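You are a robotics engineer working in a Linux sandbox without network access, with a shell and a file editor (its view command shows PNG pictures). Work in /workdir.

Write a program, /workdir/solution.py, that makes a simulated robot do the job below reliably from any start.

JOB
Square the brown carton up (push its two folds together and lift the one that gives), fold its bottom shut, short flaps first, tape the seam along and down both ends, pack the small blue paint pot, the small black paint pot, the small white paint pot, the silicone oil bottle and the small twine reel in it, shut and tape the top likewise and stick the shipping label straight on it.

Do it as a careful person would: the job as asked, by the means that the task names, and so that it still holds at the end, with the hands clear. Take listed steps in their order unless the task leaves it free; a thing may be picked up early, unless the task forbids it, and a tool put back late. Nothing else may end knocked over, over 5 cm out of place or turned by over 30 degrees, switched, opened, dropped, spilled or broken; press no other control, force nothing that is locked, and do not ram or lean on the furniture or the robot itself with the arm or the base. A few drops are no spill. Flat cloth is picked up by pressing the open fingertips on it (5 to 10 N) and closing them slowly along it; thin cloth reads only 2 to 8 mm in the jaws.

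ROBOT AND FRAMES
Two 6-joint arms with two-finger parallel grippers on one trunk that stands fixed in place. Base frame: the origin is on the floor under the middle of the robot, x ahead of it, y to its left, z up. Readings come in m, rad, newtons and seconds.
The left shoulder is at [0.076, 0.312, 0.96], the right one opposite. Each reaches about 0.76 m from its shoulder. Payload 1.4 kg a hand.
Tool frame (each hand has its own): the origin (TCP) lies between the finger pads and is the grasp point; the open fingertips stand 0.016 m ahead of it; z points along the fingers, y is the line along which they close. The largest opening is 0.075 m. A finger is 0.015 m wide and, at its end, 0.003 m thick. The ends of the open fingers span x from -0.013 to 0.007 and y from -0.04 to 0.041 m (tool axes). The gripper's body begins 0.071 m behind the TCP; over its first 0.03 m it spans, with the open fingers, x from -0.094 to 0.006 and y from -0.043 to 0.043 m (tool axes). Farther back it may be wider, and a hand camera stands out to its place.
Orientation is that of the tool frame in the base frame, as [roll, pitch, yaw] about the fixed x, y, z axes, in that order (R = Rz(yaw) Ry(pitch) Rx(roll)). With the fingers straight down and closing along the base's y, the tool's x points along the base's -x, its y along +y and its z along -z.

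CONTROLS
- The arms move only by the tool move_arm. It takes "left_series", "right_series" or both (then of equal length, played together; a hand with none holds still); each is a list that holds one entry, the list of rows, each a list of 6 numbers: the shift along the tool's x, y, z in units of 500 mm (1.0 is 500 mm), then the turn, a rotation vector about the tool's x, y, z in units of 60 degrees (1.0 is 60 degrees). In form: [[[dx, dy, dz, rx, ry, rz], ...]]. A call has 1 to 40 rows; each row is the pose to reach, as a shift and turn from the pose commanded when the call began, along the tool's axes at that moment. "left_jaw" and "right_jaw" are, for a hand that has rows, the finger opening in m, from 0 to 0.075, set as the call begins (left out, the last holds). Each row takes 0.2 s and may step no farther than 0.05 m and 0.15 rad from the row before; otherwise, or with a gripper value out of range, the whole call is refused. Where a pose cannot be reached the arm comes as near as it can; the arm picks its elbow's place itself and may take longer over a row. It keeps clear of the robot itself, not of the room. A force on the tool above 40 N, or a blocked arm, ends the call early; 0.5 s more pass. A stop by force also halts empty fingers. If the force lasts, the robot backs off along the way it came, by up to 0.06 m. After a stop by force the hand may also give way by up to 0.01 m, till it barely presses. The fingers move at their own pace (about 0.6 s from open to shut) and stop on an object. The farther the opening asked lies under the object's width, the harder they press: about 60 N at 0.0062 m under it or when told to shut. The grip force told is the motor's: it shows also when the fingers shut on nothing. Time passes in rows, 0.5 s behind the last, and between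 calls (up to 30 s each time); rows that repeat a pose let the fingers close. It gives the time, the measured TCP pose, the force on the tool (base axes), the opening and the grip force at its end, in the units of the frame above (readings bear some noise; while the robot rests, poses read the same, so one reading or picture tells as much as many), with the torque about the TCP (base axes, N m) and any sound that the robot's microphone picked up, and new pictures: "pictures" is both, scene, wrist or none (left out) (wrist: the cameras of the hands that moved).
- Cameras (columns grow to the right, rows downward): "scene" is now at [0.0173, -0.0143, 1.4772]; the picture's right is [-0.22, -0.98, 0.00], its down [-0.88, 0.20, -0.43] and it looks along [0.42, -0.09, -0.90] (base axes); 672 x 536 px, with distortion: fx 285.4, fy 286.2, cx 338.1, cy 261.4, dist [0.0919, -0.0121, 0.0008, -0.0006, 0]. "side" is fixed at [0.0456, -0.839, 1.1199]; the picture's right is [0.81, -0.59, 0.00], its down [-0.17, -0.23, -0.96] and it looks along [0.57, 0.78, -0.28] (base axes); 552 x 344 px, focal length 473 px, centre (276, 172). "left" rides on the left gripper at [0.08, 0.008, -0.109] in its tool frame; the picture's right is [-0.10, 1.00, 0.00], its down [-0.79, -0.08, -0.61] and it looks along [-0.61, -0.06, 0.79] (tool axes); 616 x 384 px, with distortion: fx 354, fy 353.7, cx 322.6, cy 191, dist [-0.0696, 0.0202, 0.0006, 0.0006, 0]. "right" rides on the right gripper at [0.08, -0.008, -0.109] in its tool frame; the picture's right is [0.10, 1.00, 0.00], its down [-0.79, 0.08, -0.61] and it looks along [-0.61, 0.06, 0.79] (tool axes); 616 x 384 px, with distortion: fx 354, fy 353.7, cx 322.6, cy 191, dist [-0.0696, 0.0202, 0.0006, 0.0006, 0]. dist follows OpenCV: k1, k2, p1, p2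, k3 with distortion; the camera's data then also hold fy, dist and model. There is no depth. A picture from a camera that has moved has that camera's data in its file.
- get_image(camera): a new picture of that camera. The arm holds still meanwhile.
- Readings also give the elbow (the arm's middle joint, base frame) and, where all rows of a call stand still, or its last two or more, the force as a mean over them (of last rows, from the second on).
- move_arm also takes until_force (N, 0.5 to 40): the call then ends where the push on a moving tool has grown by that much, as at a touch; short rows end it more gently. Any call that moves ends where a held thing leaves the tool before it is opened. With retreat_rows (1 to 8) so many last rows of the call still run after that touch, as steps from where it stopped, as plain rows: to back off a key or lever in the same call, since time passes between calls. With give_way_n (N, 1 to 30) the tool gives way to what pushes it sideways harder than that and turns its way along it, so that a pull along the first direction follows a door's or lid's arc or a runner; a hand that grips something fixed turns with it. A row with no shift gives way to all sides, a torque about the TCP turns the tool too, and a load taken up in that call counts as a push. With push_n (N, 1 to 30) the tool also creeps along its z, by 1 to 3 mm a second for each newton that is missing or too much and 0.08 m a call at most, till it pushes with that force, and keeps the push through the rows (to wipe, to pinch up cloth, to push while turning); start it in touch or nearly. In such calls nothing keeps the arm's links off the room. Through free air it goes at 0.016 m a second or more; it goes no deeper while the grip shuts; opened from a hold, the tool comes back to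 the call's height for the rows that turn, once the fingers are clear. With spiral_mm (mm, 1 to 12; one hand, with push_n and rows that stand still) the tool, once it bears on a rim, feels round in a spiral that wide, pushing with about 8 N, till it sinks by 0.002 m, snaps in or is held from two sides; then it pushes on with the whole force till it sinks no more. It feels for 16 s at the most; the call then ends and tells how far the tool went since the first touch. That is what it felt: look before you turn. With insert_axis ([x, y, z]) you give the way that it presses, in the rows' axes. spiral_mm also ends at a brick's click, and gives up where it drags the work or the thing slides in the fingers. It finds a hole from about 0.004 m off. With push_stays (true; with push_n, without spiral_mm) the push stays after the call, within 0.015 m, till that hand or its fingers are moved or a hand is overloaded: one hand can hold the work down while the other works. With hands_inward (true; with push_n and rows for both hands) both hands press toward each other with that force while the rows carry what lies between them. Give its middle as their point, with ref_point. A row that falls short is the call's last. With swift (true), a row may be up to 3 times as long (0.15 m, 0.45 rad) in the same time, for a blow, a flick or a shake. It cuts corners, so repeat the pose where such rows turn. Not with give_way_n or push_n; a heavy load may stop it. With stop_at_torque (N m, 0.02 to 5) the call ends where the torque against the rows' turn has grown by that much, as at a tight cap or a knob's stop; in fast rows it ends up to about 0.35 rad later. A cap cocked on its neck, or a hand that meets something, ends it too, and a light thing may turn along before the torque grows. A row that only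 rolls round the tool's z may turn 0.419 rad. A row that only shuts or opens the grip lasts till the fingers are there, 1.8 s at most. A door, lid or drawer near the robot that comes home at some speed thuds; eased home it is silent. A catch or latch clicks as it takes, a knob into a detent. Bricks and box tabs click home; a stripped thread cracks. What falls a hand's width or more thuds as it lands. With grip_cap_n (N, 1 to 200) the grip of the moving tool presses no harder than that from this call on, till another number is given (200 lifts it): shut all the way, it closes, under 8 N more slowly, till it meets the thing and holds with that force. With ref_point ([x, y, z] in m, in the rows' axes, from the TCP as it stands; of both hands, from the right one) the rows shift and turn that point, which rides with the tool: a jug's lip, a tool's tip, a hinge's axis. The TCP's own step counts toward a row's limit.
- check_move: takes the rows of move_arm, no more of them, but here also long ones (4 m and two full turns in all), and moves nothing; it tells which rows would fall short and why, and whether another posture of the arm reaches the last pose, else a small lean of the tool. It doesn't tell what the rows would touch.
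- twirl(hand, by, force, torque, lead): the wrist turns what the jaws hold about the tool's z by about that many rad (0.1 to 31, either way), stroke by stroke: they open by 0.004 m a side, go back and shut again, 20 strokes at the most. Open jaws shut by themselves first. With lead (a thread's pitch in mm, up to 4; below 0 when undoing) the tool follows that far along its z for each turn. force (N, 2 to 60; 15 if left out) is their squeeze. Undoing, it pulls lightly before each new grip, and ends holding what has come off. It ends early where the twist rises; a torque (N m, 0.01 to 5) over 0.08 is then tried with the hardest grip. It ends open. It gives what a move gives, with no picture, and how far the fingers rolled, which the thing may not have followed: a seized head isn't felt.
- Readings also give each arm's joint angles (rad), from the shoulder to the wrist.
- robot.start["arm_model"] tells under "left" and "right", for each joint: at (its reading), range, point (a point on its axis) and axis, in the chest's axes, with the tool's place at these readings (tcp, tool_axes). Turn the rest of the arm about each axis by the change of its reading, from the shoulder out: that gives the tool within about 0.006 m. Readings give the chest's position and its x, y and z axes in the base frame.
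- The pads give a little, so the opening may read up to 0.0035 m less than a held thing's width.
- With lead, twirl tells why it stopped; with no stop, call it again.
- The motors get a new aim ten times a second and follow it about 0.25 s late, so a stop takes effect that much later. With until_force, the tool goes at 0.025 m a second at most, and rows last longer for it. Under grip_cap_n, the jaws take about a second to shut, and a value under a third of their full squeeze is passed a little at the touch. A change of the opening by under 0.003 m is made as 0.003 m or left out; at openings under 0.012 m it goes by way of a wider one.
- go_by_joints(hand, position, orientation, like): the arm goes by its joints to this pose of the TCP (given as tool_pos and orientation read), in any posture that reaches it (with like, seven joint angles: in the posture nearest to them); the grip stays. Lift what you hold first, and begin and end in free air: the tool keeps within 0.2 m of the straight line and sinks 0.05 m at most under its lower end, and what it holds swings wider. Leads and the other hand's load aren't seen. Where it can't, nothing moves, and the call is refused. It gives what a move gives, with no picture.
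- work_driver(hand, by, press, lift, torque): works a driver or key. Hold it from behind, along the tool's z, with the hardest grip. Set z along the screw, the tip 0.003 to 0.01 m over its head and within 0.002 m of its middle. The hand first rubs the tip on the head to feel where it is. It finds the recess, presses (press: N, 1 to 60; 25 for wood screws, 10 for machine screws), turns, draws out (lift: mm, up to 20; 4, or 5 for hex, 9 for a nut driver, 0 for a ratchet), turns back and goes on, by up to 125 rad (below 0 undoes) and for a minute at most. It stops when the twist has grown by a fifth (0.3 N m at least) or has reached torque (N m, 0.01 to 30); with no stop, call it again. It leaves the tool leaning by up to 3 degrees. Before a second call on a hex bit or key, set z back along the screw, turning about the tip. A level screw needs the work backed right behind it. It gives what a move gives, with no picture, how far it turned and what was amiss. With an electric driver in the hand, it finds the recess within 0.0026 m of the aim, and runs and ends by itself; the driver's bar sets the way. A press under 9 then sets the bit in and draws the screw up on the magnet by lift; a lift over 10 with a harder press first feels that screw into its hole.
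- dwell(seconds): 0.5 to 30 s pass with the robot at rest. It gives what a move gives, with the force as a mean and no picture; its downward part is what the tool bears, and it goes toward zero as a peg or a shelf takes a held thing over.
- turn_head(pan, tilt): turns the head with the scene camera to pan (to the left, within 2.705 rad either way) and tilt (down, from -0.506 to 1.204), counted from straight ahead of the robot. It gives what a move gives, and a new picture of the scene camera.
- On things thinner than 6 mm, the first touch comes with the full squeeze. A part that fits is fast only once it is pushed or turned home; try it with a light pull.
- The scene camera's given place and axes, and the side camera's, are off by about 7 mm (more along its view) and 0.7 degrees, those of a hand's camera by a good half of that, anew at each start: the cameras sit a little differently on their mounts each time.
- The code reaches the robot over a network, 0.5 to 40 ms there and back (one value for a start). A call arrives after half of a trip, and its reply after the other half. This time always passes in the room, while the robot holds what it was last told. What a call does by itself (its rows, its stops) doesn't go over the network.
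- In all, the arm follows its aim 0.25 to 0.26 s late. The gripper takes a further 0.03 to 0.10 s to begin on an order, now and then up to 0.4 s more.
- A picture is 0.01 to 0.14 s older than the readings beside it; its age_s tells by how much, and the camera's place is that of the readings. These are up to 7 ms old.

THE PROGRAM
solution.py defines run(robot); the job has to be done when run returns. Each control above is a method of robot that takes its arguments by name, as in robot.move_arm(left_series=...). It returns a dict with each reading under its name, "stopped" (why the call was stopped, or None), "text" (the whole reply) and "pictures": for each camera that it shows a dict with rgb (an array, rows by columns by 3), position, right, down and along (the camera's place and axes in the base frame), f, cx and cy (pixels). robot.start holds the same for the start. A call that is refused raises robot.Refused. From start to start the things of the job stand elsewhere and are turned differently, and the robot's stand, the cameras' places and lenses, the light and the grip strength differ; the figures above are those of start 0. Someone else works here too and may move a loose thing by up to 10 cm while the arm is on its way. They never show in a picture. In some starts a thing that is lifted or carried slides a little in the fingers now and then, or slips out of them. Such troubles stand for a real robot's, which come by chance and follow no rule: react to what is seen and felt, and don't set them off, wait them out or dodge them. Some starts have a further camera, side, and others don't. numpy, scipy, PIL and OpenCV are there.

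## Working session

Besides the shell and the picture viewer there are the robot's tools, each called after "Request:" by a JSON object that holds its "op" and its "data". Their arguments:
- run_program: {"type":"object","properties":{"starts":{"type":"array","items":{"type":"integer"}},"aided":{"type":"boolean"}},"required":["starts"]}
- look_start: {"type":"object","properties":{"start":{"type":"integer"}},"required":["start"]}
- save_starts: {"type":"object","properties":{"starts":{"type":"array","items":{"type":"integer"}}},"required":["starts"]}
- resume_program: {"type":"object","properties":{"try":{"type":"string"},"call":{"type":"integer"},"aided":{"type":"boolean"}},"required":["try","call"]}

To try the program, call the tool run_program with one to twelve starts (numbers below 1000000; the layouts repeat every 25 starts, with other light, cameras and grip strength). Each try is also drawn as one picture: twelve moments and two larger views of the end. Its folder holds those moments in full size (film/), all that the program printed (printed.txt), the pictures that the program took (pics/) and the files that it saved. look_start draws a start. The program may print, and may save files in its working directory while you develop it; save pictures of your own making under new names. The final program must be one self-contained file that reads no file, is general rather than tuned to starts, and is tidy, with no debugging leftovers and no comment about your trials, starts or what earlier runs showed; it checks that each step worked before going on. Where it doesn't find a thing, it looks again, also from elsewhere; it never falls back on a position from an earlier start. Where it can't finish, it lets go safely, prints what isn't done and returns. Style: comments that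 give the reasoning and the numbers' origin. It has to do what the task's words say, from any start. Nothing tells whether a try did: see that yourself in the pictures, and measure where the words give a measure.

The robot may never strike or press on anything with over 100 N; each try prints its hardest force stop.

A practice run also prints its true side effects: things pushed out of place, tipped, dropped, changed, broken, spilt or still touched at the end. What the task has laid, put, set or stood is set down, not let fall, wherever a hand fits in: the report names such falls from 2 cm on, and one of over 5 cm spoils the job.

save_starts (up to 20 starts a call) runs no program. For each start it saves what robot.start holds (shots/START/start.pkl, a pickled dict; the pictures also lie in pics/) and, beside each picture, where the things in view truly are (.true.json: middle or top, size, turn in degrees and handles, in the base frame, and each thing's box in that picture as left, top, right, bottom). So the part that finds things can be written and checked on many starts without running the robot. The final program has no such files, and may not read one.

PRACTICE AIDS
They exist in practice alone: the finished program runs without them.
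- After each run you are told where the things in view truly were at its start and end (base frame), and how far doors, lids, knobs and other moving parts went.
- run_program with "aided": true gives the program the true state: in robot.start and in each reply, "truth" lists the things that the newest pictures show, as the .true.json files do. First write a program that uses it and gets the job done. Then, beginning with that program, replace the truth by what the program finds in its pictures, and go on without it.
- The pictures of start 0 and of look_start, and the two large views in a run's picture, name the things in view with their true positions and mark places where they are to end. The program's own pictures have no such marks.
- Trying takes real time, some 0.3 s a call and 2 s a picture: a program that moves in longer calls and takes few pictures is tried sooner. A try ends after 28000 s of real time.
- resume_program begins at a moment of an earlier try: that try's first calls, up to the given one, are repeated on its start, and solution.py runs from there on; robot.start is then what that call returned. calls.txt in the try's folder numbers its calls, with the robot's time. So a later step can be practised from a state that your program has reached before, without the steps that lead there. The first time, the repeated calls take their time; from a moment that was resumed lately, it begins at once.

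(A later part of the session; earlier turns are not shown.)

```bash
cd /workdir && wc -l src/* && cat src/p1_arm.py
```

```text
   85 src/dev.py
  518 src/p1_arm.py
  228 src/p2_picture.py
  255 src/p3_things.py
  277 src/p4_bench.py
  513 src/p5_job.py
 1876 total
"""Square up a flat carton, shut and tape its bottom, pack it, shut and tape its top and label it.

The file has four parts: geometry, the arms, the cameras, and the job.
Lengths are in m and forces in N; joint angles are in rad, all other angles in degrees.
"""
import itertools

import cv2
import numpy as np
from scipy.ndimage import map_coordinates
from scipy.optimize import least_squares
from scipy.sparse.csgraph import dijkstra
from scipy.spatial.distance import cdist
from scipy.spatial.transform import Rotation


class Trouble(Exception):
    """A step did not come off."""


# ---------------------------------------------------------------------------------------------
# Geometry
# ---------------------------------------------------------------------------------------------

ZERO = np.zeros(3)
UP = np.array([0.0, 0.0, 1.0])
CORNERS = np.array(list(itertools.product((-1.0, 1.0), repeat=3)))
TABLE = 0.74  # height of the bench


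def unit(v):
    return np.asarray(v, float) / np.linalg.norm(v)


def turn(axis, degrees):
    c, s = np.cos(np.radians(degrees)), np.sin(np.radians(degrees))
    i, j = (axis + 1) % 3, (axis + 2) % 3
    R = np.eye(3)
    R[i, i], R[i, j], R[j, i], R[j, j] = c, -s, s, c
    return R


def Rx(degrees):
    return turn(0, degrees)


def Ry(degrees):
    return turn(1, degrees)


def Rz(degrees):
    return turn(2, degrees)


def axes(z, x):
    """The rotation with this z axis whose x axis comes nearest to x."""
    z = unit(z)
    y = unit(np.cross(z, x))
    return np.c_[np.cross(y, z), y, z]


def frame(origin=ZERO, R=None):
    M = np.eye(4)
    M[:3, 3] = origin
    if R is not None:
        M[:3, :3] = R
    return M


def on_table(x, y, yaw=0.0):
    return frame([x, y, TABLE], Rz(yaw))


def inv(M):
    return frame(-M[:3, :3].T @ M[:3, 3], M[:3, :3].T)


def app(M, points):
    """Points given in the frame M, in the frame that M is given in."""
    return np.asarray(points, float) @ M[:3, :3].T + M[:3, 3]


def moved(M, shift):
    return frame(M[:3, 3] + shift, M[:3, :3])


def twist(x):
    """The frame of a shift and a rotation vector."""
    return frame(x[:3], Rotation.from_rotvec(x[3:]).as_matrix())


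def turn_between(A, B):
    return Rotation.from_matrix(A[:3, :3].T @ B[:3, :3]).as_rotvec()


def apart(A, B):
    return np.linalg.norm(A[:3, 3] - B[:3, 3])


def blend(A, B, u):
    R = A[:3, :3] @ Rotation.from_rotvec(turn_between(A, B) * u).as_matrix()
    return frame(A[:3, 3] * (1 - u) + B[:3, 3] * u, R)


def yaw_of(M):
    return np.degrees(np.arctan2(M[1, 0], M[0, 0]))


def wrapped(degrees, period=360):
    return (degrees + period / 2) % period - period / 2


class Box:
    """A cuboid round the origin of a frame."""

    def __init__(self, M, size):
        self.frame, self.half = M, np.asarray(size, float) / 2

    def corners(self):
        return app(self.frame, CORNERS * self.half)

    def distance(self, points):
        beyond = np.abs(app(inv(self.frame), points)) - self.half
        return np.linalg.norm(beyond.clip(0), axis=-1) + beyond.max(-1).clip(None, 0)


def block(foot, x, y, height):
    """A box that stands on the origin of a frame."""
    return Box(foot @ frame(UP * height / 2), [x, y, height])


def distance(points, boxes):
    return np.min([np.ones(points.shape[:-1])] + [box.distance(points) for box in boxes], axis=0)


# ---------------------------------------------------------------------------------------------
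# The arms
# ---------------------------------------------------------------------------------------------

# Links and ranges as robot.start["arm_model"] gives them, without the joint that stays locked.
SHOULDER = np.array([0.06, 0.3, 0.96])
SHOULDER_OUT, UPPER_ARM, FOREARM, FOREARM_BEND, WRIST = 0.02, 0.264, 0.25224, 0.2402, 0.074
TOOL = np.array([0.044, 0.0, 0.166])
# The elbow's range begins 0.2 rad past the stretched arm, where the arm would lose its reach.
LOW = np.array([-2.583, -1.536, FOREARM_BEND + 0.2, -1.536, 0.035, -2.059])
HIGH = np.array([3.019, 2.059, 3.054, 1.536, 3.107, 2.059])

# Each joint is a servo spring (N m/rad) with dry friction (N m). Its gear bends too (rad/N m),
# which the motor's reading does not show.
SERVO = np.array([80.0, 80.0, 80.0, 10.0, 10.0, 10.0])
FRICTION = np.array([0.27, 0.9, 0.65, 0.07, 0.055, 0.065])
GEAR = np.array([0.001, 0.001, 0.001, 0.015, 0.015, 0.015])
GIVE = 1 / SERVO + GEAR
HAND_WEIGHT, HAND_MIDDLE = 10.0, np.array([-0.038, 0.0, -0.115])

# Places on the hand, in tool axes: the middle of the fingertips, and their camera-side corner.
TIP = np.array([-0.003, 0.0, 0.016])
HEEL = np.array([0.006, 0.0, 0.016])
# A finger is a wedge: z along it, how far its back reaches along -x, and its thickness.
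FINGER = np.array([(0.016, -0.012, 0.003), (0.008, -0.017, 0.005), (0.0, -0.022, 0.007),
                   (-0.01, -0.03, 0.01), (-0.02, -0.038, 0.012), (-0.03, -0.048, 0.015),
                   (-0.04, -0.058, 0.018), (-0.05, -0.075, 0.023), (-0.058, -0.097, 0.028),
                   (-0.071, -0.097, 0.028)])
HAND_BODY = np.array(
    [(x, y, z) for x in (-0.088, -0.057, -0.025, 0.006) for y in (-0.043, 0, 0.043)
     for z in (-0.073, -0.087)]
    + [(-0.044 + 0.03 * np.cos(a), 0.03 * np.sin(a), z) for a in np.arange(8) * np.pi / 4
       for z in (-0.105, -0.125, -0.145)]
    + [(-0.095, y, -0.108) for y in (-0.015, 0.015)])
HAND_CAMERA = np.array(
    [(x, 0, -0.112) for x in (0.01, 0.035, 0.06)]
    + [(0.086 + x, y, -0.117 + z) for x, z in ((0.017, 0), (-0.017, 0), (0, 0.017), (0, -0.017))
       for y in (-0.02, 0.02)])
# Balls (x, y, z, radius) that hold the hand, and the radii of those along the links.
HAND_BALLS = np.array([(-0.005, 0, -0.01, 0.03), (-0.04, 0, -0.07, 0.06), (-0.044, 0, -0.12, 0.045),
                       (0.03, 0, -0.112, 0.025), (0.086, 0, -0.117, 0.03)])
LINK_RADII = np.array([0.036, 0.036, 0.045, 0.035, 0.05, 0.05, 0.05, 0.05, 0.055, 0.055])
TRUNK = [Box(frame([0, 0, 0.5]), [0.316, 0.75, 0.73]), Box(frame([0, 0, 0.945]), [0.18, 0.82, 0.15]),
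         Box(frame([0, 0, 1.25]), [0.14, 0.16, 0.6])]
BENCH = Box(frame([0.72, 0, TABLE - 0.1]), [1.0, 2.0, 0.2])
# About how far the hand moves for one rad of each joint.
LEVERS = np.array([0.45, 0.4, 0.35, 0.25, 0.2, 0.12])


def aim(heading, tilt, roll=0.0):
    """Fingers that lean by tilt from straight down toward a heading; roll 0: camera underneath."""
    return Rz(heading) @ Ry(-tilt) @ np.diag([-1.0, 1.0, -1.0]) @ Rz(roll)


def touching(point, R, part=TIP):
    """The tool pose that puts this part of the hand on the point."""
    return frame(point - R @ part, R)


def finger_points(opening, side):
    return np.array([(x, side * (opening / 2 + y), z) for z, back, thick in FINGER
                     for x in np.linspace(back, HEEL[0], 2 + int(-back / 0.025))
                     for y in (0, thick)])


def hand_points(opening):
    return np.r_[finger_points(opening, 1), finger_points(opening, -1), HAND_BODY, HAND_CAMERA]


class Load:
    """What a hand carries: balls that hold it, its weight and its middle, in tool axes."""

    def __init__(self, balls=(), weight=0.0, middle=ZERO):
        self.balls, self.weight, self.middle = np.reshape(balls, (-1, 4)), weight, middle


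class Posture:
    """An arm's links for rows of joint angles; side is 1 for the right arm and -1 for the left."""

    def __init__(self, side, angles):
        q = np.atleast_2d(angles)
        out = np.c_[np.cos(q[:, 0]), side * np.sin(q[:, 0]), np.zeros(len(q))]
        across = np.c_[-out[:, 1], out[:, 0], out[:, 2]]

        def link(drop):
            return np.sin(drop)[:, None] * out + np.cos(drop)[:, None] * UP

        base = np.tile(SHOULDER * [1, -side, 1], (len(q), 1))
        shoulder = base + SHOULDER_OUT * out
        elbow = shoulder + UPPER_ARM * link(q[:, 1])
        wrist = elbow + FOREARM * link(q[:, 1] + q[:, 2] - FOREARM_BEND)
        drop = q[:, 1:4].sum(1)
        ahead, under = link(drop), link(drop + np.pi / 2)
        palm = wrist + WRIST * ahead
        hand = Rotation.from_euler('XZ', side * np.c_[q[:, 4] - np.pi / 2, q[:, 5]]).as_matrix()
        self.tools = np.tile(np.eye(4), (len(q), 1, 1))
        self.tools[:, :3, :3] = R = np.stack([under, across, ahead], 2) @ hand
        self.tools[:, :3, 3] = palm + R @ TOOL
        self.pivots = np.stack([base, shoulder, elbow, wrist, palm, palm], 1)
        self.axes = np.stack([side * UP + 0 * out, across, across, across, side * under,
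                              side * R[:, :, 2]], 1)
        self.links = np.stack(
            [palm, palm - 0.05 * under, wrist, wrist - 0.04 * under + 0.03 * ahead]
            + [elbow + (wrist - elbow) * u for u in (0, 0.25, 0.5, 0.75)]
            + [shoulder + (elbow - shoulder) * u for u in (0.33, 0.66)], 1)

    def carry(self, points):
        """Points in tool axes, in the base frame."""
        return np.atleast_2d(points) @ self.tools[:, :3, :3].transpose(0, 2, 1) + self.tools[:, None, :3, 3]

    def levers(self, part):
        """How that part of the hand moves with each joint; times a force: the joints' torques."""
        return np.cross(self.axes, self.carry(part) - self.pivots)

    def sag(self):
        return GEAR * -HAND_WEIGHT * self.levers(HAND_MIDDLE)[..., 2]


def angles_for(side, tools):
    """Joint angles for tool poses; the elbow comes out stretched where they lie too far."""
    tools = np.reshape(tools, (-1, 4, 4))
    R = tools[:, :3, :3]
    palm = tools[:, :3, 3] - R @ TOOL - SHOULDER * [1, -side, 1]
    swing = np.arctan2(palm[:, 1], palm[:, 0])
    out = np.c_[np.cos(swing), np.sin(swing), 0 * swing]
    across = np.cross(UP, out)
    drop = np.arctan2((R[:, :, 2] * out).sum(1), R[:, 2, 2]) % (2 * np.pi)
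    ahead = np.sin(drop)[:, None] * out + np.cos(drop)[:, None] * UP
    wrist = palm - SHOULDER_OUT * out - WRIST * ahead
    bend = ((wrist ** 2).sum(1) - UPPER_ARM ** 2 - FOREARM ** 2) / (2 * UPPER_ARM * FOREARM)
    bend = np.arccos(bend.clip(-1, 1))
    upper = (np.arctan2((wrist * out).sum(1), wrist[:, 2])
             - np.arctan2(FOREARM * np.sin(bend), UPPER_ARM + FOREARM * np.cos(bend)))
    hand = np.stack([np.cross(across, ahead), across, ahead], 1) @ R
    return np.c_[side * swing, upper, bend + FOREARM_BEND, drop - upper - bend - FOREARM_BEND,
                 np.pi / 2 + side * np.arctan2(-hand[:, 1, 2], hand[:, 2, 2]),
                 side * np.arctan2(-hand[:, 0, 1], hand[:, 0, 0])]


def spare(angles):
    """How far the joints stay from the ends of their ranges."""
    return np.minimum(angles - LOW, HIGH - angles).min(-1)


def find_route(start, goal, room, margin):
    """Way points in joint space along which room(angles) keeps the margin, or None.

    Near an end that has less room the margin is asked to grow only slowly. Detours come from a
    random roadmap whose edges are checked when a shortest path first uses them.
    """
    ends = np.array([start, goal])
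    at_ends = np.minimum(room(ends), margin) - 0.002
    dice = np.random.default_rng(0)

    def free(Q):
        return room(Q) >= np.minimum(margin, (at_ends + 0.15 * cdist(Q * LEVERS, ends * LEVERS)).min(1))

    def open_between(a, b):
        return free(np.linspace(a, b, 2 + int(np.linalg.norm((a - b) * LEVERS) / 0.012))).all()

    if open_between(start, goal):
        return [goal]
    for spread in (0.08, 0.14, 0.2):
        Q = start + dice.uniform(-0.2, 1.2, (300, 1)).clip(0, 1) * (goal - start)
        Q += dice.normal(size=Q.shape) * dice.uniform(0.2, 1, (300, 1)) * spread / LEVERS.clip(0.3)
        Q = Q.clip(LOW + 0.08, HIGH - 0.08)
        Q = np.r_[ends, Q[free(Q)][:120]]
        lengths, checked = cdist(Q * LEVERS, Q * LEVERS) ** 1.3, set()
        for _ in range(400):
            cost, onward = dijkstra(lengths, indices=1, return_predecessors=True)
            if np.isinf(cost[0]):
                break
            way = [0]
            while way[-1] != 1:
                way.append(onward[way[-1]])
            for i, j in zip(way, way[1:]):
                if (i, j) not in checked and not open_between(Q[i], Q[j]):
                    lengths[i, j] = lengths[j, i] = 0
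                    break
                checked.add((i, j))
            else:
                return list(Q[way[1:]])
    return None


class Arm:
    """One arm. Poses given to it and read from it are true ones, angles are the motors'."""

    def __init__(self, rig, name):
        self.rig, self.name, self.side = rig, name, 1 if name == 'right' else -1
        self.zero = np.zeros(6)  # true minus read joint angles, from the calibration
        self.load = Load()
        self.read(rig.robot.start)
        self.sent = self.reading

    def read(self, reply):
        R = Rotation.from_euler('xyz', reply[self.name + '_orientation']).as_matrix()
        self.reading = frame(reply[self.name + '_tool_pos'], R)
        self.opening, self.squeeze = reply[self.name + '_opening'], reply[self.name + '_finger_force']

    @property
    def other(self):
        return self.rig.left if self.side > 0 else self.rig.right

    @property
    def ordered(self):
        return angles_for(self.side, self.sent)[0]

    @property
    def angles(self):
        """The motors' angles, less what the servos' pull bends the gears."""
        read = angles_for(self.side, self.reading)[0]
        return read - GEAR * SERVO * (self.ordered - read)

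    @property
    def pose(self):
        return self.posture(self.angles).tools[0]

    def posture(self, angles):
        return Posture(self.side, angles + self.zero + Posture(self.side, angles + self.zero).sag())

    def solve(self, poses):
        true = angles_for(self.side, poses)
        return true - self.zero - Posture(self.side, true).sag()

    def heading(self, point):
        """The direction from the shoulder to a point."""
        return np.degrees(np.arctan2(point[1] + self.side * SHOULDER[1], point[0] - SHOULDER[0]))

    def give(self, angles, push=ZERO, part=TIP):
        """How far the joints give under the load and when the part pushes with that force."""
        at = Posture(self.side, angles)
        return GIVE * (at.levers(part)[0] @ push + at.levers(self.load.middle)[0, :, 2] * self.load.weight)

    def target(self, pose, push=ZERO, part=TIP, lag=0.0):
        """The angles to order for a pose. Out of range the part keeps its place and the hand leans."""
        q = self.solve(pose)[0]
        ahead = lag + self.give(q.clip(LOW, HIGH), push, part)
        low, high = LOW + 0.03 - ahead.clip(None, 0), HIGH - 0.03 - ahead.clip(0)
        if ((q < low) | (q > high)).any():
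            def miss(angles):
                tool = self.posture(angles).tools[0]
                return np.r_[app(tool, part) - app(pose, part), 0.02 * turn_between(pose, tool)]

            best = least_squares(miss, q.clip(low + 0.01, high - 0.01), bounds=(low, high), gtol=1e-9)
            if np.linalg.norm(best.fun) > 0.015:
                raise Trouble(f'the {self.name} hand cannot reach {pose[:3, 3].round(2)}')
            q = best.x
        return q + ahead

    def lag(self, cap, push=ZERO, part=TIP):
        """How far the joints trail the order, scaled down to what a force of cap newtons would do."""
        q = self.angles
        lag = self.ordered - q - self.give(q, push, part)
        force = np.linalg.lstsq(Posture(self.side, q).levers(TIP)[0] * GIVE[:, None], lag, rcond=None)[0]
        return lag * min(1.0, cap / (np.linalg.norm(force) + 1e-6))

    def balls(self, loaded=True):
        """Balls that hold the arm as it stands, and its load."""
        at = self.posture(self.angles)
        hand = np.r_[HAND_BALLS, self.load.balls] if loaded else HAND_BALLS
        return np.c_[np.r_[at.carry(hand[:, :3])[0], at.links[0]], np.r_[hand[:, 3], LINK_RADII]]

    def room(self, angles, boxes, opening=0.0, balls=None, behind=0.02):
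        """For each row of angles the least distance from the boxes, the balls and the trunk.

        Only the parts of the fingers count whose z lies under behind.
        """
        at, hand = Posture(self.side, angles + self.zero), hand_points(opening)
        hand = np.r_[np.c_[hand, np.zeros(len(hand))][hand[:, 2] < behind], self.load.balls]
        points = np.concatenate([at.carry(hand[:, :3]), at.links], 1)
        gaps = distance(points, boxes)
        if balls is not None:
            between = cdist(points.reshape(-1, 3), balls[:, :3]) - balls[:, 3]
            gaps = np.minimum(gaps, between.min(1).reshape(gaps.shape))
        # The last five balls lie on the upper arm and the elbow, which belong next to the trunk.
        gaps[:, :-5] = np.minimum(gaps[:, :-5], distance(points[:, :-5], TRUNK))
        return (gaps - np.r_[hand[:, 3], LINK_RADII]).min(1)

    def choose(self, options, poses_of, boxes=(), opening=0.0, behind=0.02, cost=lambda option: 0.0):
        """The option whose poses the arm takes best, and its merit less the option's cost.

        The merit is 0 with 0.12 rad to spare in the joints and 15 mm of room, and falls below that.
        """
        options = list(options)
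        q = self.solve([poses_of(option) for option in options])
        joints = spare(q).reshape(len(options), -1).min(1)
        room = self.room(q.clip(LOW, HIGH), boxes, opening, behind=behind).reshape(len(options), -1).min(1)
        merits = 1.5 * (joints - 0.12).clip(None, 0) + 12 * (room - 0.015).clip(None, 0)
        merits -= [cost(option) for option in options]
        self.chosen = joints[merits.argmax()], room[merits.argmax()]  #dev
        return options[merits.argmax()], merits.max()

    def go(self, *poses, push=ZERO, part=TIP, **options):
        """Move along straight lines through the poses."""
        last, way = self.pose, []
        for pose in poses:
            pieces = 1 + int(apart(last, pose) / 0.04)
            way += [self.target(blend(last, pose, (i + 1) / pieces), push, part) for i in range(pieces)]
            last = pose
        self.rig.play({self: way}, **options)

    def lead(self, poses, cap=8.0, push=ZERO, part=TIP, jaw=None, step=0.02):
        """Bring the hand to each pose in turn, ordering it ahead by what it trails (up to cap N)."""
        for pose in poses:
            self.rig.play({self: [self.target(pose, push, part, self.lag(cap, push, part))]}, step, jaw)

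    def travel(self, pose, boxes, jaw=None, margin=0.02):
        """Move to a pose through free air, round the boxes and the other arm."""
        opening, balls = max(self.opening, jaw or 0.0), self.other.balls()
        goal = self.target(pose)
        way = find_route(self.angles.clip(LOW, HIGH), goal - self.give(goal),
                         lambda Q: self.room(Q, [BENCH, *boxes], opening, balls), margin)
        if way is None:
            raise Trouble(f'the {self.name} arm finds no way to {pose[:3, 3].round(2)}')
        self.rig.play({self: [q + self.give(q) for q in way]}, 0.045, jaw)

    def grip(self, jaw, force=None):
        """Set the fingers and wait for them; a force caps this and all later grips."""
        cap = {} if force is None else {'grip_cap_n': force}
        self.rig.play({self: [self.ordered] * 4}, jaw=jaw, **cap)
        return self.opening


class Rig:
    """The robot: its two arms, and the calls that move them."""

    def __init__(self, robot):
        self.robot = robot
        self.left, self.right = Arm(self, 'left'), Arm(self, 'right')
        self.arms = self.left, self.right
        self.heard = ''

    def call(self, control, **arguments):
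        try:
            reply = getattr(self.robot, control)(**arguments)
        except self.robot.Refused as why:
            raise Trouble(f'{control} was refused: {why}') from why
        if 'left_tool_pos' in reply:
            for arm in self.arms:
                arm.read(reply)
        self.heard += str(reply.get('heard') or '')
        return reply

    def play(self, ways, step=0.03, jaw=None, **options):
        """Move arms through equally many way points (angles), in rows of at most step metres."""
        rows = {arm: [] for arm in ways}
        last = {arm: arm.ordered for arm in ways}
        for points in zip(*ways.values()):
            goals = {arm: q.clip(LOW + 0.005, HIGH - 0.005) for arm, q in zip(ways, points)}
            count = 1
            for arm, goal in goals.items():
                tools = Posture(arm.side, np.linspace(last[arm], goal, 11)).tools
                for A, B in zip(tools, tools[1:]):
                    # A row may turn 0.15 rad; short rows turn less in proportion.
                    turned = np.linalg.norm(turn_between(A, B)) / min(0.135, 6 * step)
                    count = max(count, int(np.ceil(10 * max(apart(A, B) / step, turned))))
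            for arm, goal in goals.items():
                rows[arm] += list(Posture(arm.side, np.linspace(last[arm], goal, count + 1)[1:]).tools)
            last = goals
        for first in range(0, len(rows[arm]), 40):
            self.send({arm: tools[first:first + 40] for arm, tools in rows.items()}, jaw, options)

    def send(self, rows, jaw, options):
        arguments = dict(options)
        for arm, tools in rows.items():
            arguments[arm.name + '_series'] = [[
                np.r_[app(inv(arm.sent), M[:3, 3]) / 0.5, turn_between(arm.sent, M) / (np.pi / 3)].tolist()
                for M in tools]]
            if jaw is not None:
                arguments[arm.name + '_jaw'] = float(jaw)
        reply = self.call('move_arm', **arguments)
        for arm, tools in rows.items():
            # After a stop or a row that fell short, the next rows count from where the hand is.
            short = reply['stopped'] or any(key.startswith(arm.name + ' hand') for key in reply)
            arm.sent = arm.reading if short else tools[-1]
        if reply['stopped']:
            raise Trouble(f'a move was stopped: {reply["stopped"]}')

    def lead(self, pairs, cap=6.0, step=0.02):
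        """Arm.lead for both hands at once, through pairs of poses (left, right)."""
        for pair in pairs:
            self.play({arm: [arm.target(pose, lag=arm.lag(cap))] for arm, pose in zip(self.arms, pair)}, step)
```

```bash
cd /workdir && cat src/p4_bench.py
```

```text
from p3_things import *  #dev

# ---------------------------------------------------------------------------------------------
# The job: what is known of the bench, and the tape gun's handling
# ---------------------------------------------------------------------------------------------

PARKED = {'left': frame([0.2, 0.58, 1.0], aim(50, 10)), 'right': frame([0.2, -0.58, 1.0], aim(-50, 10))}
# Before anything is found: all that lies on the bench is under 0.1 m high, but for a card that
# stands at its back.
LYING_THINGS = block(on_table(0.6, 0), 0.8, 1.8, 0.09)
BACK, BACK_HEIGHT = 0.68, 0.29

# Two grips on the gun's handle, in the gun's frame. The plain one reaches it as it is found, with
# more tilt the farther off that is. The working one is turned half round, so that the wrist can hold the gun nose down at the carton;
# it needs the gun to lie turned outward.
PLAIN_GRIPS = [frame([0.025, 0, -0.002], axes(Ry(-tilt) @ -UP, [-1, 0, 0])) for tilt in (0, 12, 24, 36)]
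WORKING_GRIP = frame([0.02, 0, -0.002], axes(Ry(-15) @ -UP, [1, 0, 0]))
HANDLE = 0.014, 0.028  # what the opening reads on it
FULL_GRIP = 200

BOTTOM_UP, UPRIGHT = 0.177, 0.101  # height of the upper creases, on open flaps and on the bottom
# Edges of the fingers from tip to root: the four of the shut pair, and the back of one open finger.
SHUT_EDGES = np.array([[(tip, side * 0.003, 0.016), (root, side * 0.018, -0.04)]
                       for tip, root in ((-0.012, -0.058), (0.006, 0.006)) for side in (-1, 1)])
OPEN_EDGE = np.array([[(-0.003, -0.0405, 0.016), (-0.003, -0.0595, -0.04)]])


class Standing:
    """The standing carton: its frame on the bench, its upper creases' height, its flaps' angles."""

    def __init__(self, pose, rim, square):
        self.pose, self.rim, self.square, self.flaps = pose, rim, square, OPEN.copy()

    def plates(self, pose, square, *flaps):
        return carton_plates(pose @ frame(UP * (self.rim - WALL / 2)), square, flaps,
                             OPEN if self.rim == BOTTOM_UP else SHUT)

    def model(self, pose, *shape):
        return card(self.plates(pose, *shape))

    def box(self):
        above = FLAP * np.cos(np.radians(min(self.flaps.min(), 85)))
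        skew = HALF_WIDTH * abs(np.cos(np.radians(self.square)))
        return block(self.pose, 2 * HALF_WIDTH + CARD, 2 * (HALF_LENGTH + skew) + CARD, self.rim + above)

    def stands_open(self, side, picture):
        """Whether a flap that is taken to be folded shows where only an open one would."""
        expected, with_it = (picture.draw([plate.corners() for plate in self.plates(self.pose, self.square, *flaps)])
                             for flaps in (self.flaps, self.flaps * (np.arange(4) != side)))
        only = (with_it > 0) & (cv2.dilate(expected, np.ones((7, 7))) == 0) & ~picture.hidden
        return self.flaps[side] > 30 and only.sum() > 25 and picture.layer('card')[only].mean() > 0.65

    def point(self, x, y, z=0.0):
        """A point in the carton's axes, with z counted from the upper creases."""
        return app(self.pose, [x, y, self.rim + z])

    def aim(self, heading, tilt, roll=0.0):
        return self.pose[:3, :3] @ aim(heading, tilt, roll)

    def flap(self, side, angle=0.0):
        """A frame in the middle of a flap's crease: z along the flap, x out of its outer face."""
        return self.pose @ carton_wall(side, self.square) @ frame(UP * self.rim, Ry(-angle))

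    def folding(self, side, angle, R, place, reach=0.056, edges=SHUT_EDGES):
        """The tool pose in which a finger holds a flap at this angle, at a place along its crease.

        At first the finger's slanting edge bears on the flap's free edge, which presses the carton
        down and keeps it from sliding. Once the flap lies along the finger, the tip takes over.
        """
        flap, runs = self.flap(side, angle), edges[:, 1] - edges[:, 0]
        seen = runs @ R.T @ self.flap(side)[:3, :3]
        slants = np.degrees(np.arctan2(-seen[:, 0], seen[:, 2]))
        k = slants.argmax()
        if angle >= slants[k]:
            return touching(app(flap, [0, place, reach]), R, edges[k, 0])
        share = (FLAP - reach) / np.hypot(seen[k, 0], seen[k, 2])
        return touching(app(flap, [0, place + share * seen[k, 1], FLAP]), R, edges[k, 0] + share * runs[k])


class Workplace:
    """Keeps track of the things on the bench, and finds them again when they have moved."""

    def __init__(self, robot):
        self.rig = Rig(robot)
        self.left, self.right = self.rig.arms
        self.eye = Eye(self.rig)
        self.edge = None
        self.lying, self.square = None, 2.0  # the carton before it stands
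        self.carton = None
        self.gun = self.gun_home = self.gun_rest = self.grip = None
        self.feeder = None
        self.items = {}

    def feeder_box(self):
        return Box(self.feeder @ frame([0.015, 0, -LABEL_HEIGHT / 2]), [0.145, 0.12, LABEL_HEIGHT])

    def clutter(self, *without):
        """Boxes round all that is on the bench, but for the things named."""
        if self.edge is None:
            return [LYING_THINGS, block(on_table(BACK + 0.2, -0.15), 0.4, 0.8, BACK_HEIGHT)]
        boxes = {'back': block(on_table(max(BACK, self.edge + 0.44) + 0.2, -0.15), 0.4, 0.8, BACK_HEIGHT),
                 'feeder': self.feeder_box()}
        if self.carton is not None:
            boxes['carton'] = self.carton.box()
        else:
            corners = np.concatenate([plate.corners() for plate in lying_plates(frame(), self.square)])
            low, high = corners.min(0), corners.max(0)
            boxes['carton'] = Box(self.lying @ frame((low + high) / 2), high - low)
        if self.grip is None:
            boxes['handle'] = Box(self.gun, [0.12, 0.022, 0.03])
            boxes['gun'] = Box(self.gun @ frame([0.16, 0.018, 0]), [0.17, 0.125, 2 * GUN_HEIGHT])
        for item, pose in self.items.items():
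            boxes[item] = block(pose, item.width, item.width, item.height)
        return [box for name, box in boxes.items() if name not in without]

    def park(self, *arms):
        """Move hands out of the head camera's view."""
        for arm in arms or self.rig.arms:
            if apart(arm.pose, PARKED[arm.name]) > 0.06:
                arm.travel(PARKED[arm.name], self.clutter())

    def find(self, what, model, middle, reach, turns=(0,), shape=(), slack=(), picture=None, free=None):
        """Search for a thing; if that fails, again with the free hands parked and the head turned."""
        def pictures():
            yield picture or self.eye.scene()
            self.park(*(self.rig.arms if free is None else free))
            for head in (HEAD, *OTHER_HEADS):
                yield self.eye.scene(head)

        for each in pictures():
            seen = search(each, model, middle, reach, turns, shape, slack)
            check(what, seen, each, model)  #dev
            if seen.sure:
                return seen
        raise Trouble(f'the {what} is not to be seen')

    def track(self, what, model, pose, turns=(0,), shape=(), slack=(), hand=None, picture=None, free=None):
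        """Measure a thing where it was last, with a hand's camera if one is given, or else search."""
        near = self.eye.take(hand.name) if hand else picture or self.eye.scene()
        seen = measure([near], model, pose, shape, slack)
        check(what, seen, near, model)  #dev
        if seen.sure:
            return seen
        # Someone else may have moved it by 0.1 m.
        return self.find(what, model, pose, (0.14, 0.14), turns, shape, slack, None if hand else near, free)

    def approach(self, locate, hover):
        """Bring the hands near a thing, and again if it has moved meanwhile or they had to leave."""
        pose = locate(False)
        for _ in range(3):
            hover()
            hands = [arm.pose for arm in self.rig.arms]
            before, pose = pose, locate(True)
            if apart(pose, before) < 0.012 and np.linalg.norm(turn_between(pose, before)) < 0.15:
                if any(apart(arm.pose, hand) > 0.02 for arm, hand in zip(self.rig.arms, hands)):
                    hover()
                return
        raise Trouble('it does not stay in its place')

    def locate_lying(self, near=False):
        seen = self.track('carton', lambda M, square: card(lying_plates(M, square)), self.lying,
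                          range(-30, 31, 10), [self.square], [0.1 if self.square < 10 else 8])
        self.lying, self.square = seen.pose, seen.shape[0]
        return self.lying

    def locate_carton(self, near=False, free=None):
        """With a hand near it, less of the carton is seen, so its shape is then taken as known."""
        carton, picture = self.carton, self.eye.scene()
        for _ in range(2):
            seen = self.track('carton', carton.model, carton.pose, (0, -15, 15, -30, 30), [carton.square, *carton.flaps],
                              [1] * 5 if near else [5, 6, 6, 6, 6], picture=picture, free=free)
            carton.pose, carton.square, carton.flaps, picture = seen.pose, seen.shape[0], seen.shape[1:], seen.pictures[0]
            missed = [side for side in range(4) if carton.stands_open(side, picture)]
            if not missed:
                break
            print('   OPEN', missed)  #dev
            carton.flaps[missed] = 0
        return carton.pose

    def survey(self):
        """Calibrate on the flat carton, then find everything else."""
        self.park()
        flat = self.find('flat carton', flat_carton, on_table(0.45, -0.18), (0.2, 0.2), range(-40, 41, 10)).pose
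        scenes, views = [self.eye.scene()], []
        flat = measure(scenes, flat_carton, flat).pose
        for arm in self.rig.arms:
            outline = app(flat, RING * [0.14, 0.2, 0] + [0, -HALF_WIDTH, 0])
            for angles in self.eye.viewpoints(arm, outline, self.clutter()):
                arm.travel(arm.posture(angles).tools[0], self.clutter(), jaw=0)
                picture = self.eye.take(arm.name)
                views.append((arm, arm.angles, picture))
            self.park(arm)
        scenes.append(self.eye.scene())
        again = measure(scenes[1:], flat_carton, flat)
        if not again.sure or apart(again.pose, flat) > 0.003:
            raise Trouble('the carton was moved during the calibration')
        self.lying = self.eye.calibrate(flat, scenes, views)
        picture = self.eye.scene()
        self.gun = self.gun_home = self.find('tape gun', gun, frame([0.44, -0.56, TABLE + GUN_HEIGHT]),
                                             (0.2, 0.24), range(-40, 41, 10), picture=picture).pose
        self.feeder = self.find('label', feeder, frame([0.6, 0.1, TABLE + LABEL_HEIGHT]), (0.2, 0.3),
                                range(-30, 31, 15), picture=picture).pose
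        self.items = {item: self.find(item.name, item.model, frame([0.44, 0.12, TABLE + MAT]), (0.24, 0.32),
                                      picture=picture).pose for item in ITEMS}
        self.edge = bench_edge(picture)

    def take_gun(self, grip, free=None):
        arm = self.right

        def locate(near):
            self.gun = self.track('tape gun', gun, self.gun, range(-30, 31, 10), hand=near and arm, free=free).pose
            return self.gun

        def hover():
            arm.travel(moved(self.gun @ grip, UP * 0.07), self.clutter(), jaw=0.06)

        self.approach(locate, hover)
        pose = self.gun @ grip
        arm.lead([moved(pose, UP * 0.045), moved(pose, UP * 0.02), pose, pose])
        if not HANDLE[0] < arm.grip(0, FULL_GRIP) < HANDLE[1]:
            raise Trouble("the fingers missed the gun's handle")
        self.hold_gun(grip)
        arm.go(moved(pose, UP * 0.02), moved(pose, UP * 0.1), step=0.02)
        self.feel_gun()

    def hold_gun(self, grip):
        self.grip = grip
        self.right.load = Load(np.c_[app(inv(grip), GUN_BALLS[:, :3]), GUN_BALLS[:, 3]], GUN_WEIGHT,
                               app(inv(grip), GUN_MIDDLE))

    def feel_gun(self):
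        if self.right.opening < HANDLE[0]:
            raise Trouble('the gun has slipped out of the fingers')

    def see_gun_in_hand(self):
        """Correct the grip by how the held gun is seen; it can slide and turn between the pads."""
        pictures = [self.eye.scene(), self.eye.take('right')]
        tool = self.right.pose
        # The pads' normal is the tool's y; the other spreads are for the arm's own errors.
        x, _, share = fit(pictures, lambda x: gun(tool @ twist(x) @ inv(self.grip)),
                          [0.008, 0.002, 0.004, 0.015, 0.12, 0.015], (0.025, 0.016, 0.01, 0.006, 0.004))
        check_held(x, share, pictures, tool @ twist(x) @ inv(self.grip), tool @ inv(self.grip))  #dev
        if share < 0.4:
            raise Trouble('the gun is not as expected in the hand')
        self.hold_gun(self.grip @ inv(twist(x)))

    def put_gun(self, place):
        arm, pose = self.right, place @ self.grip
        arm.travel(moved(pose, UP * 0.09), self.clutter())
        self.feel_gun()
        arm.lead([moved(pose, UP * 0.04), moved(pose, UP * 0.012)])
        # With the weight no longer allowed for, the soft arm lets the gun down on the bench.
        arm.load, self.grip, self.gun = Load(), None, place
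        arm.go(pose, step=0.01)
        arm.grip(0.06)
        arm.go(moved(pose, UP * 0.09))

    def plain_grip(self, *places):
        return self.right.choose(PLAIN_GRIPS, lambda grip: [moved(place @ grip, UP * z) for place in places
                                                            for z in (0, 0.07)])[0]

    def rest_for_gun(self):
        """A bare place, as far to the right as can be, at which both grips reach the gun."""
        picture, grips = self.eye.scene(), (self.plain_grip(self.gun), WORKING_GRIP)
        bare = np.maximum(picture.layer('bench'), picture.draw([points for points, _ in gun(self.gun)]) > 0)
        head = np.r_[RING * 0.06 + ROLL, RING[::2] * 0.03 + ROLLER, RING[::2] * 0.03 + [0.19, -0.01, 0]]
        places = [frame([x, y, TABLE + GUN_HEIGHT], Rz(yaw)) for x, y, yaw
                  in itertools.product(np.arange(0.22, 0.43, 0.02), np.arange(-0.77, -0.52, 0.02), range(0, 46, 5))]

        def cost(place):
            taken = 1 - picture.at(bare, picture.project(app(place, head - UP * GUN_HEIGHT))).mean()
            return 2 * taken + 0.7 * app(place, ROLL)[1]

        # The gun rests on its roll, which has to be well on the bench.
        return self.right.choose([place for place in places if app(place, ROLL)[0] > self.edge + 0.065],
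                                 lambda place: [moved(place @ grip, UP * z) for grip in grips for z in (0, 0.07)],
                                 cost=cost)[0]
```

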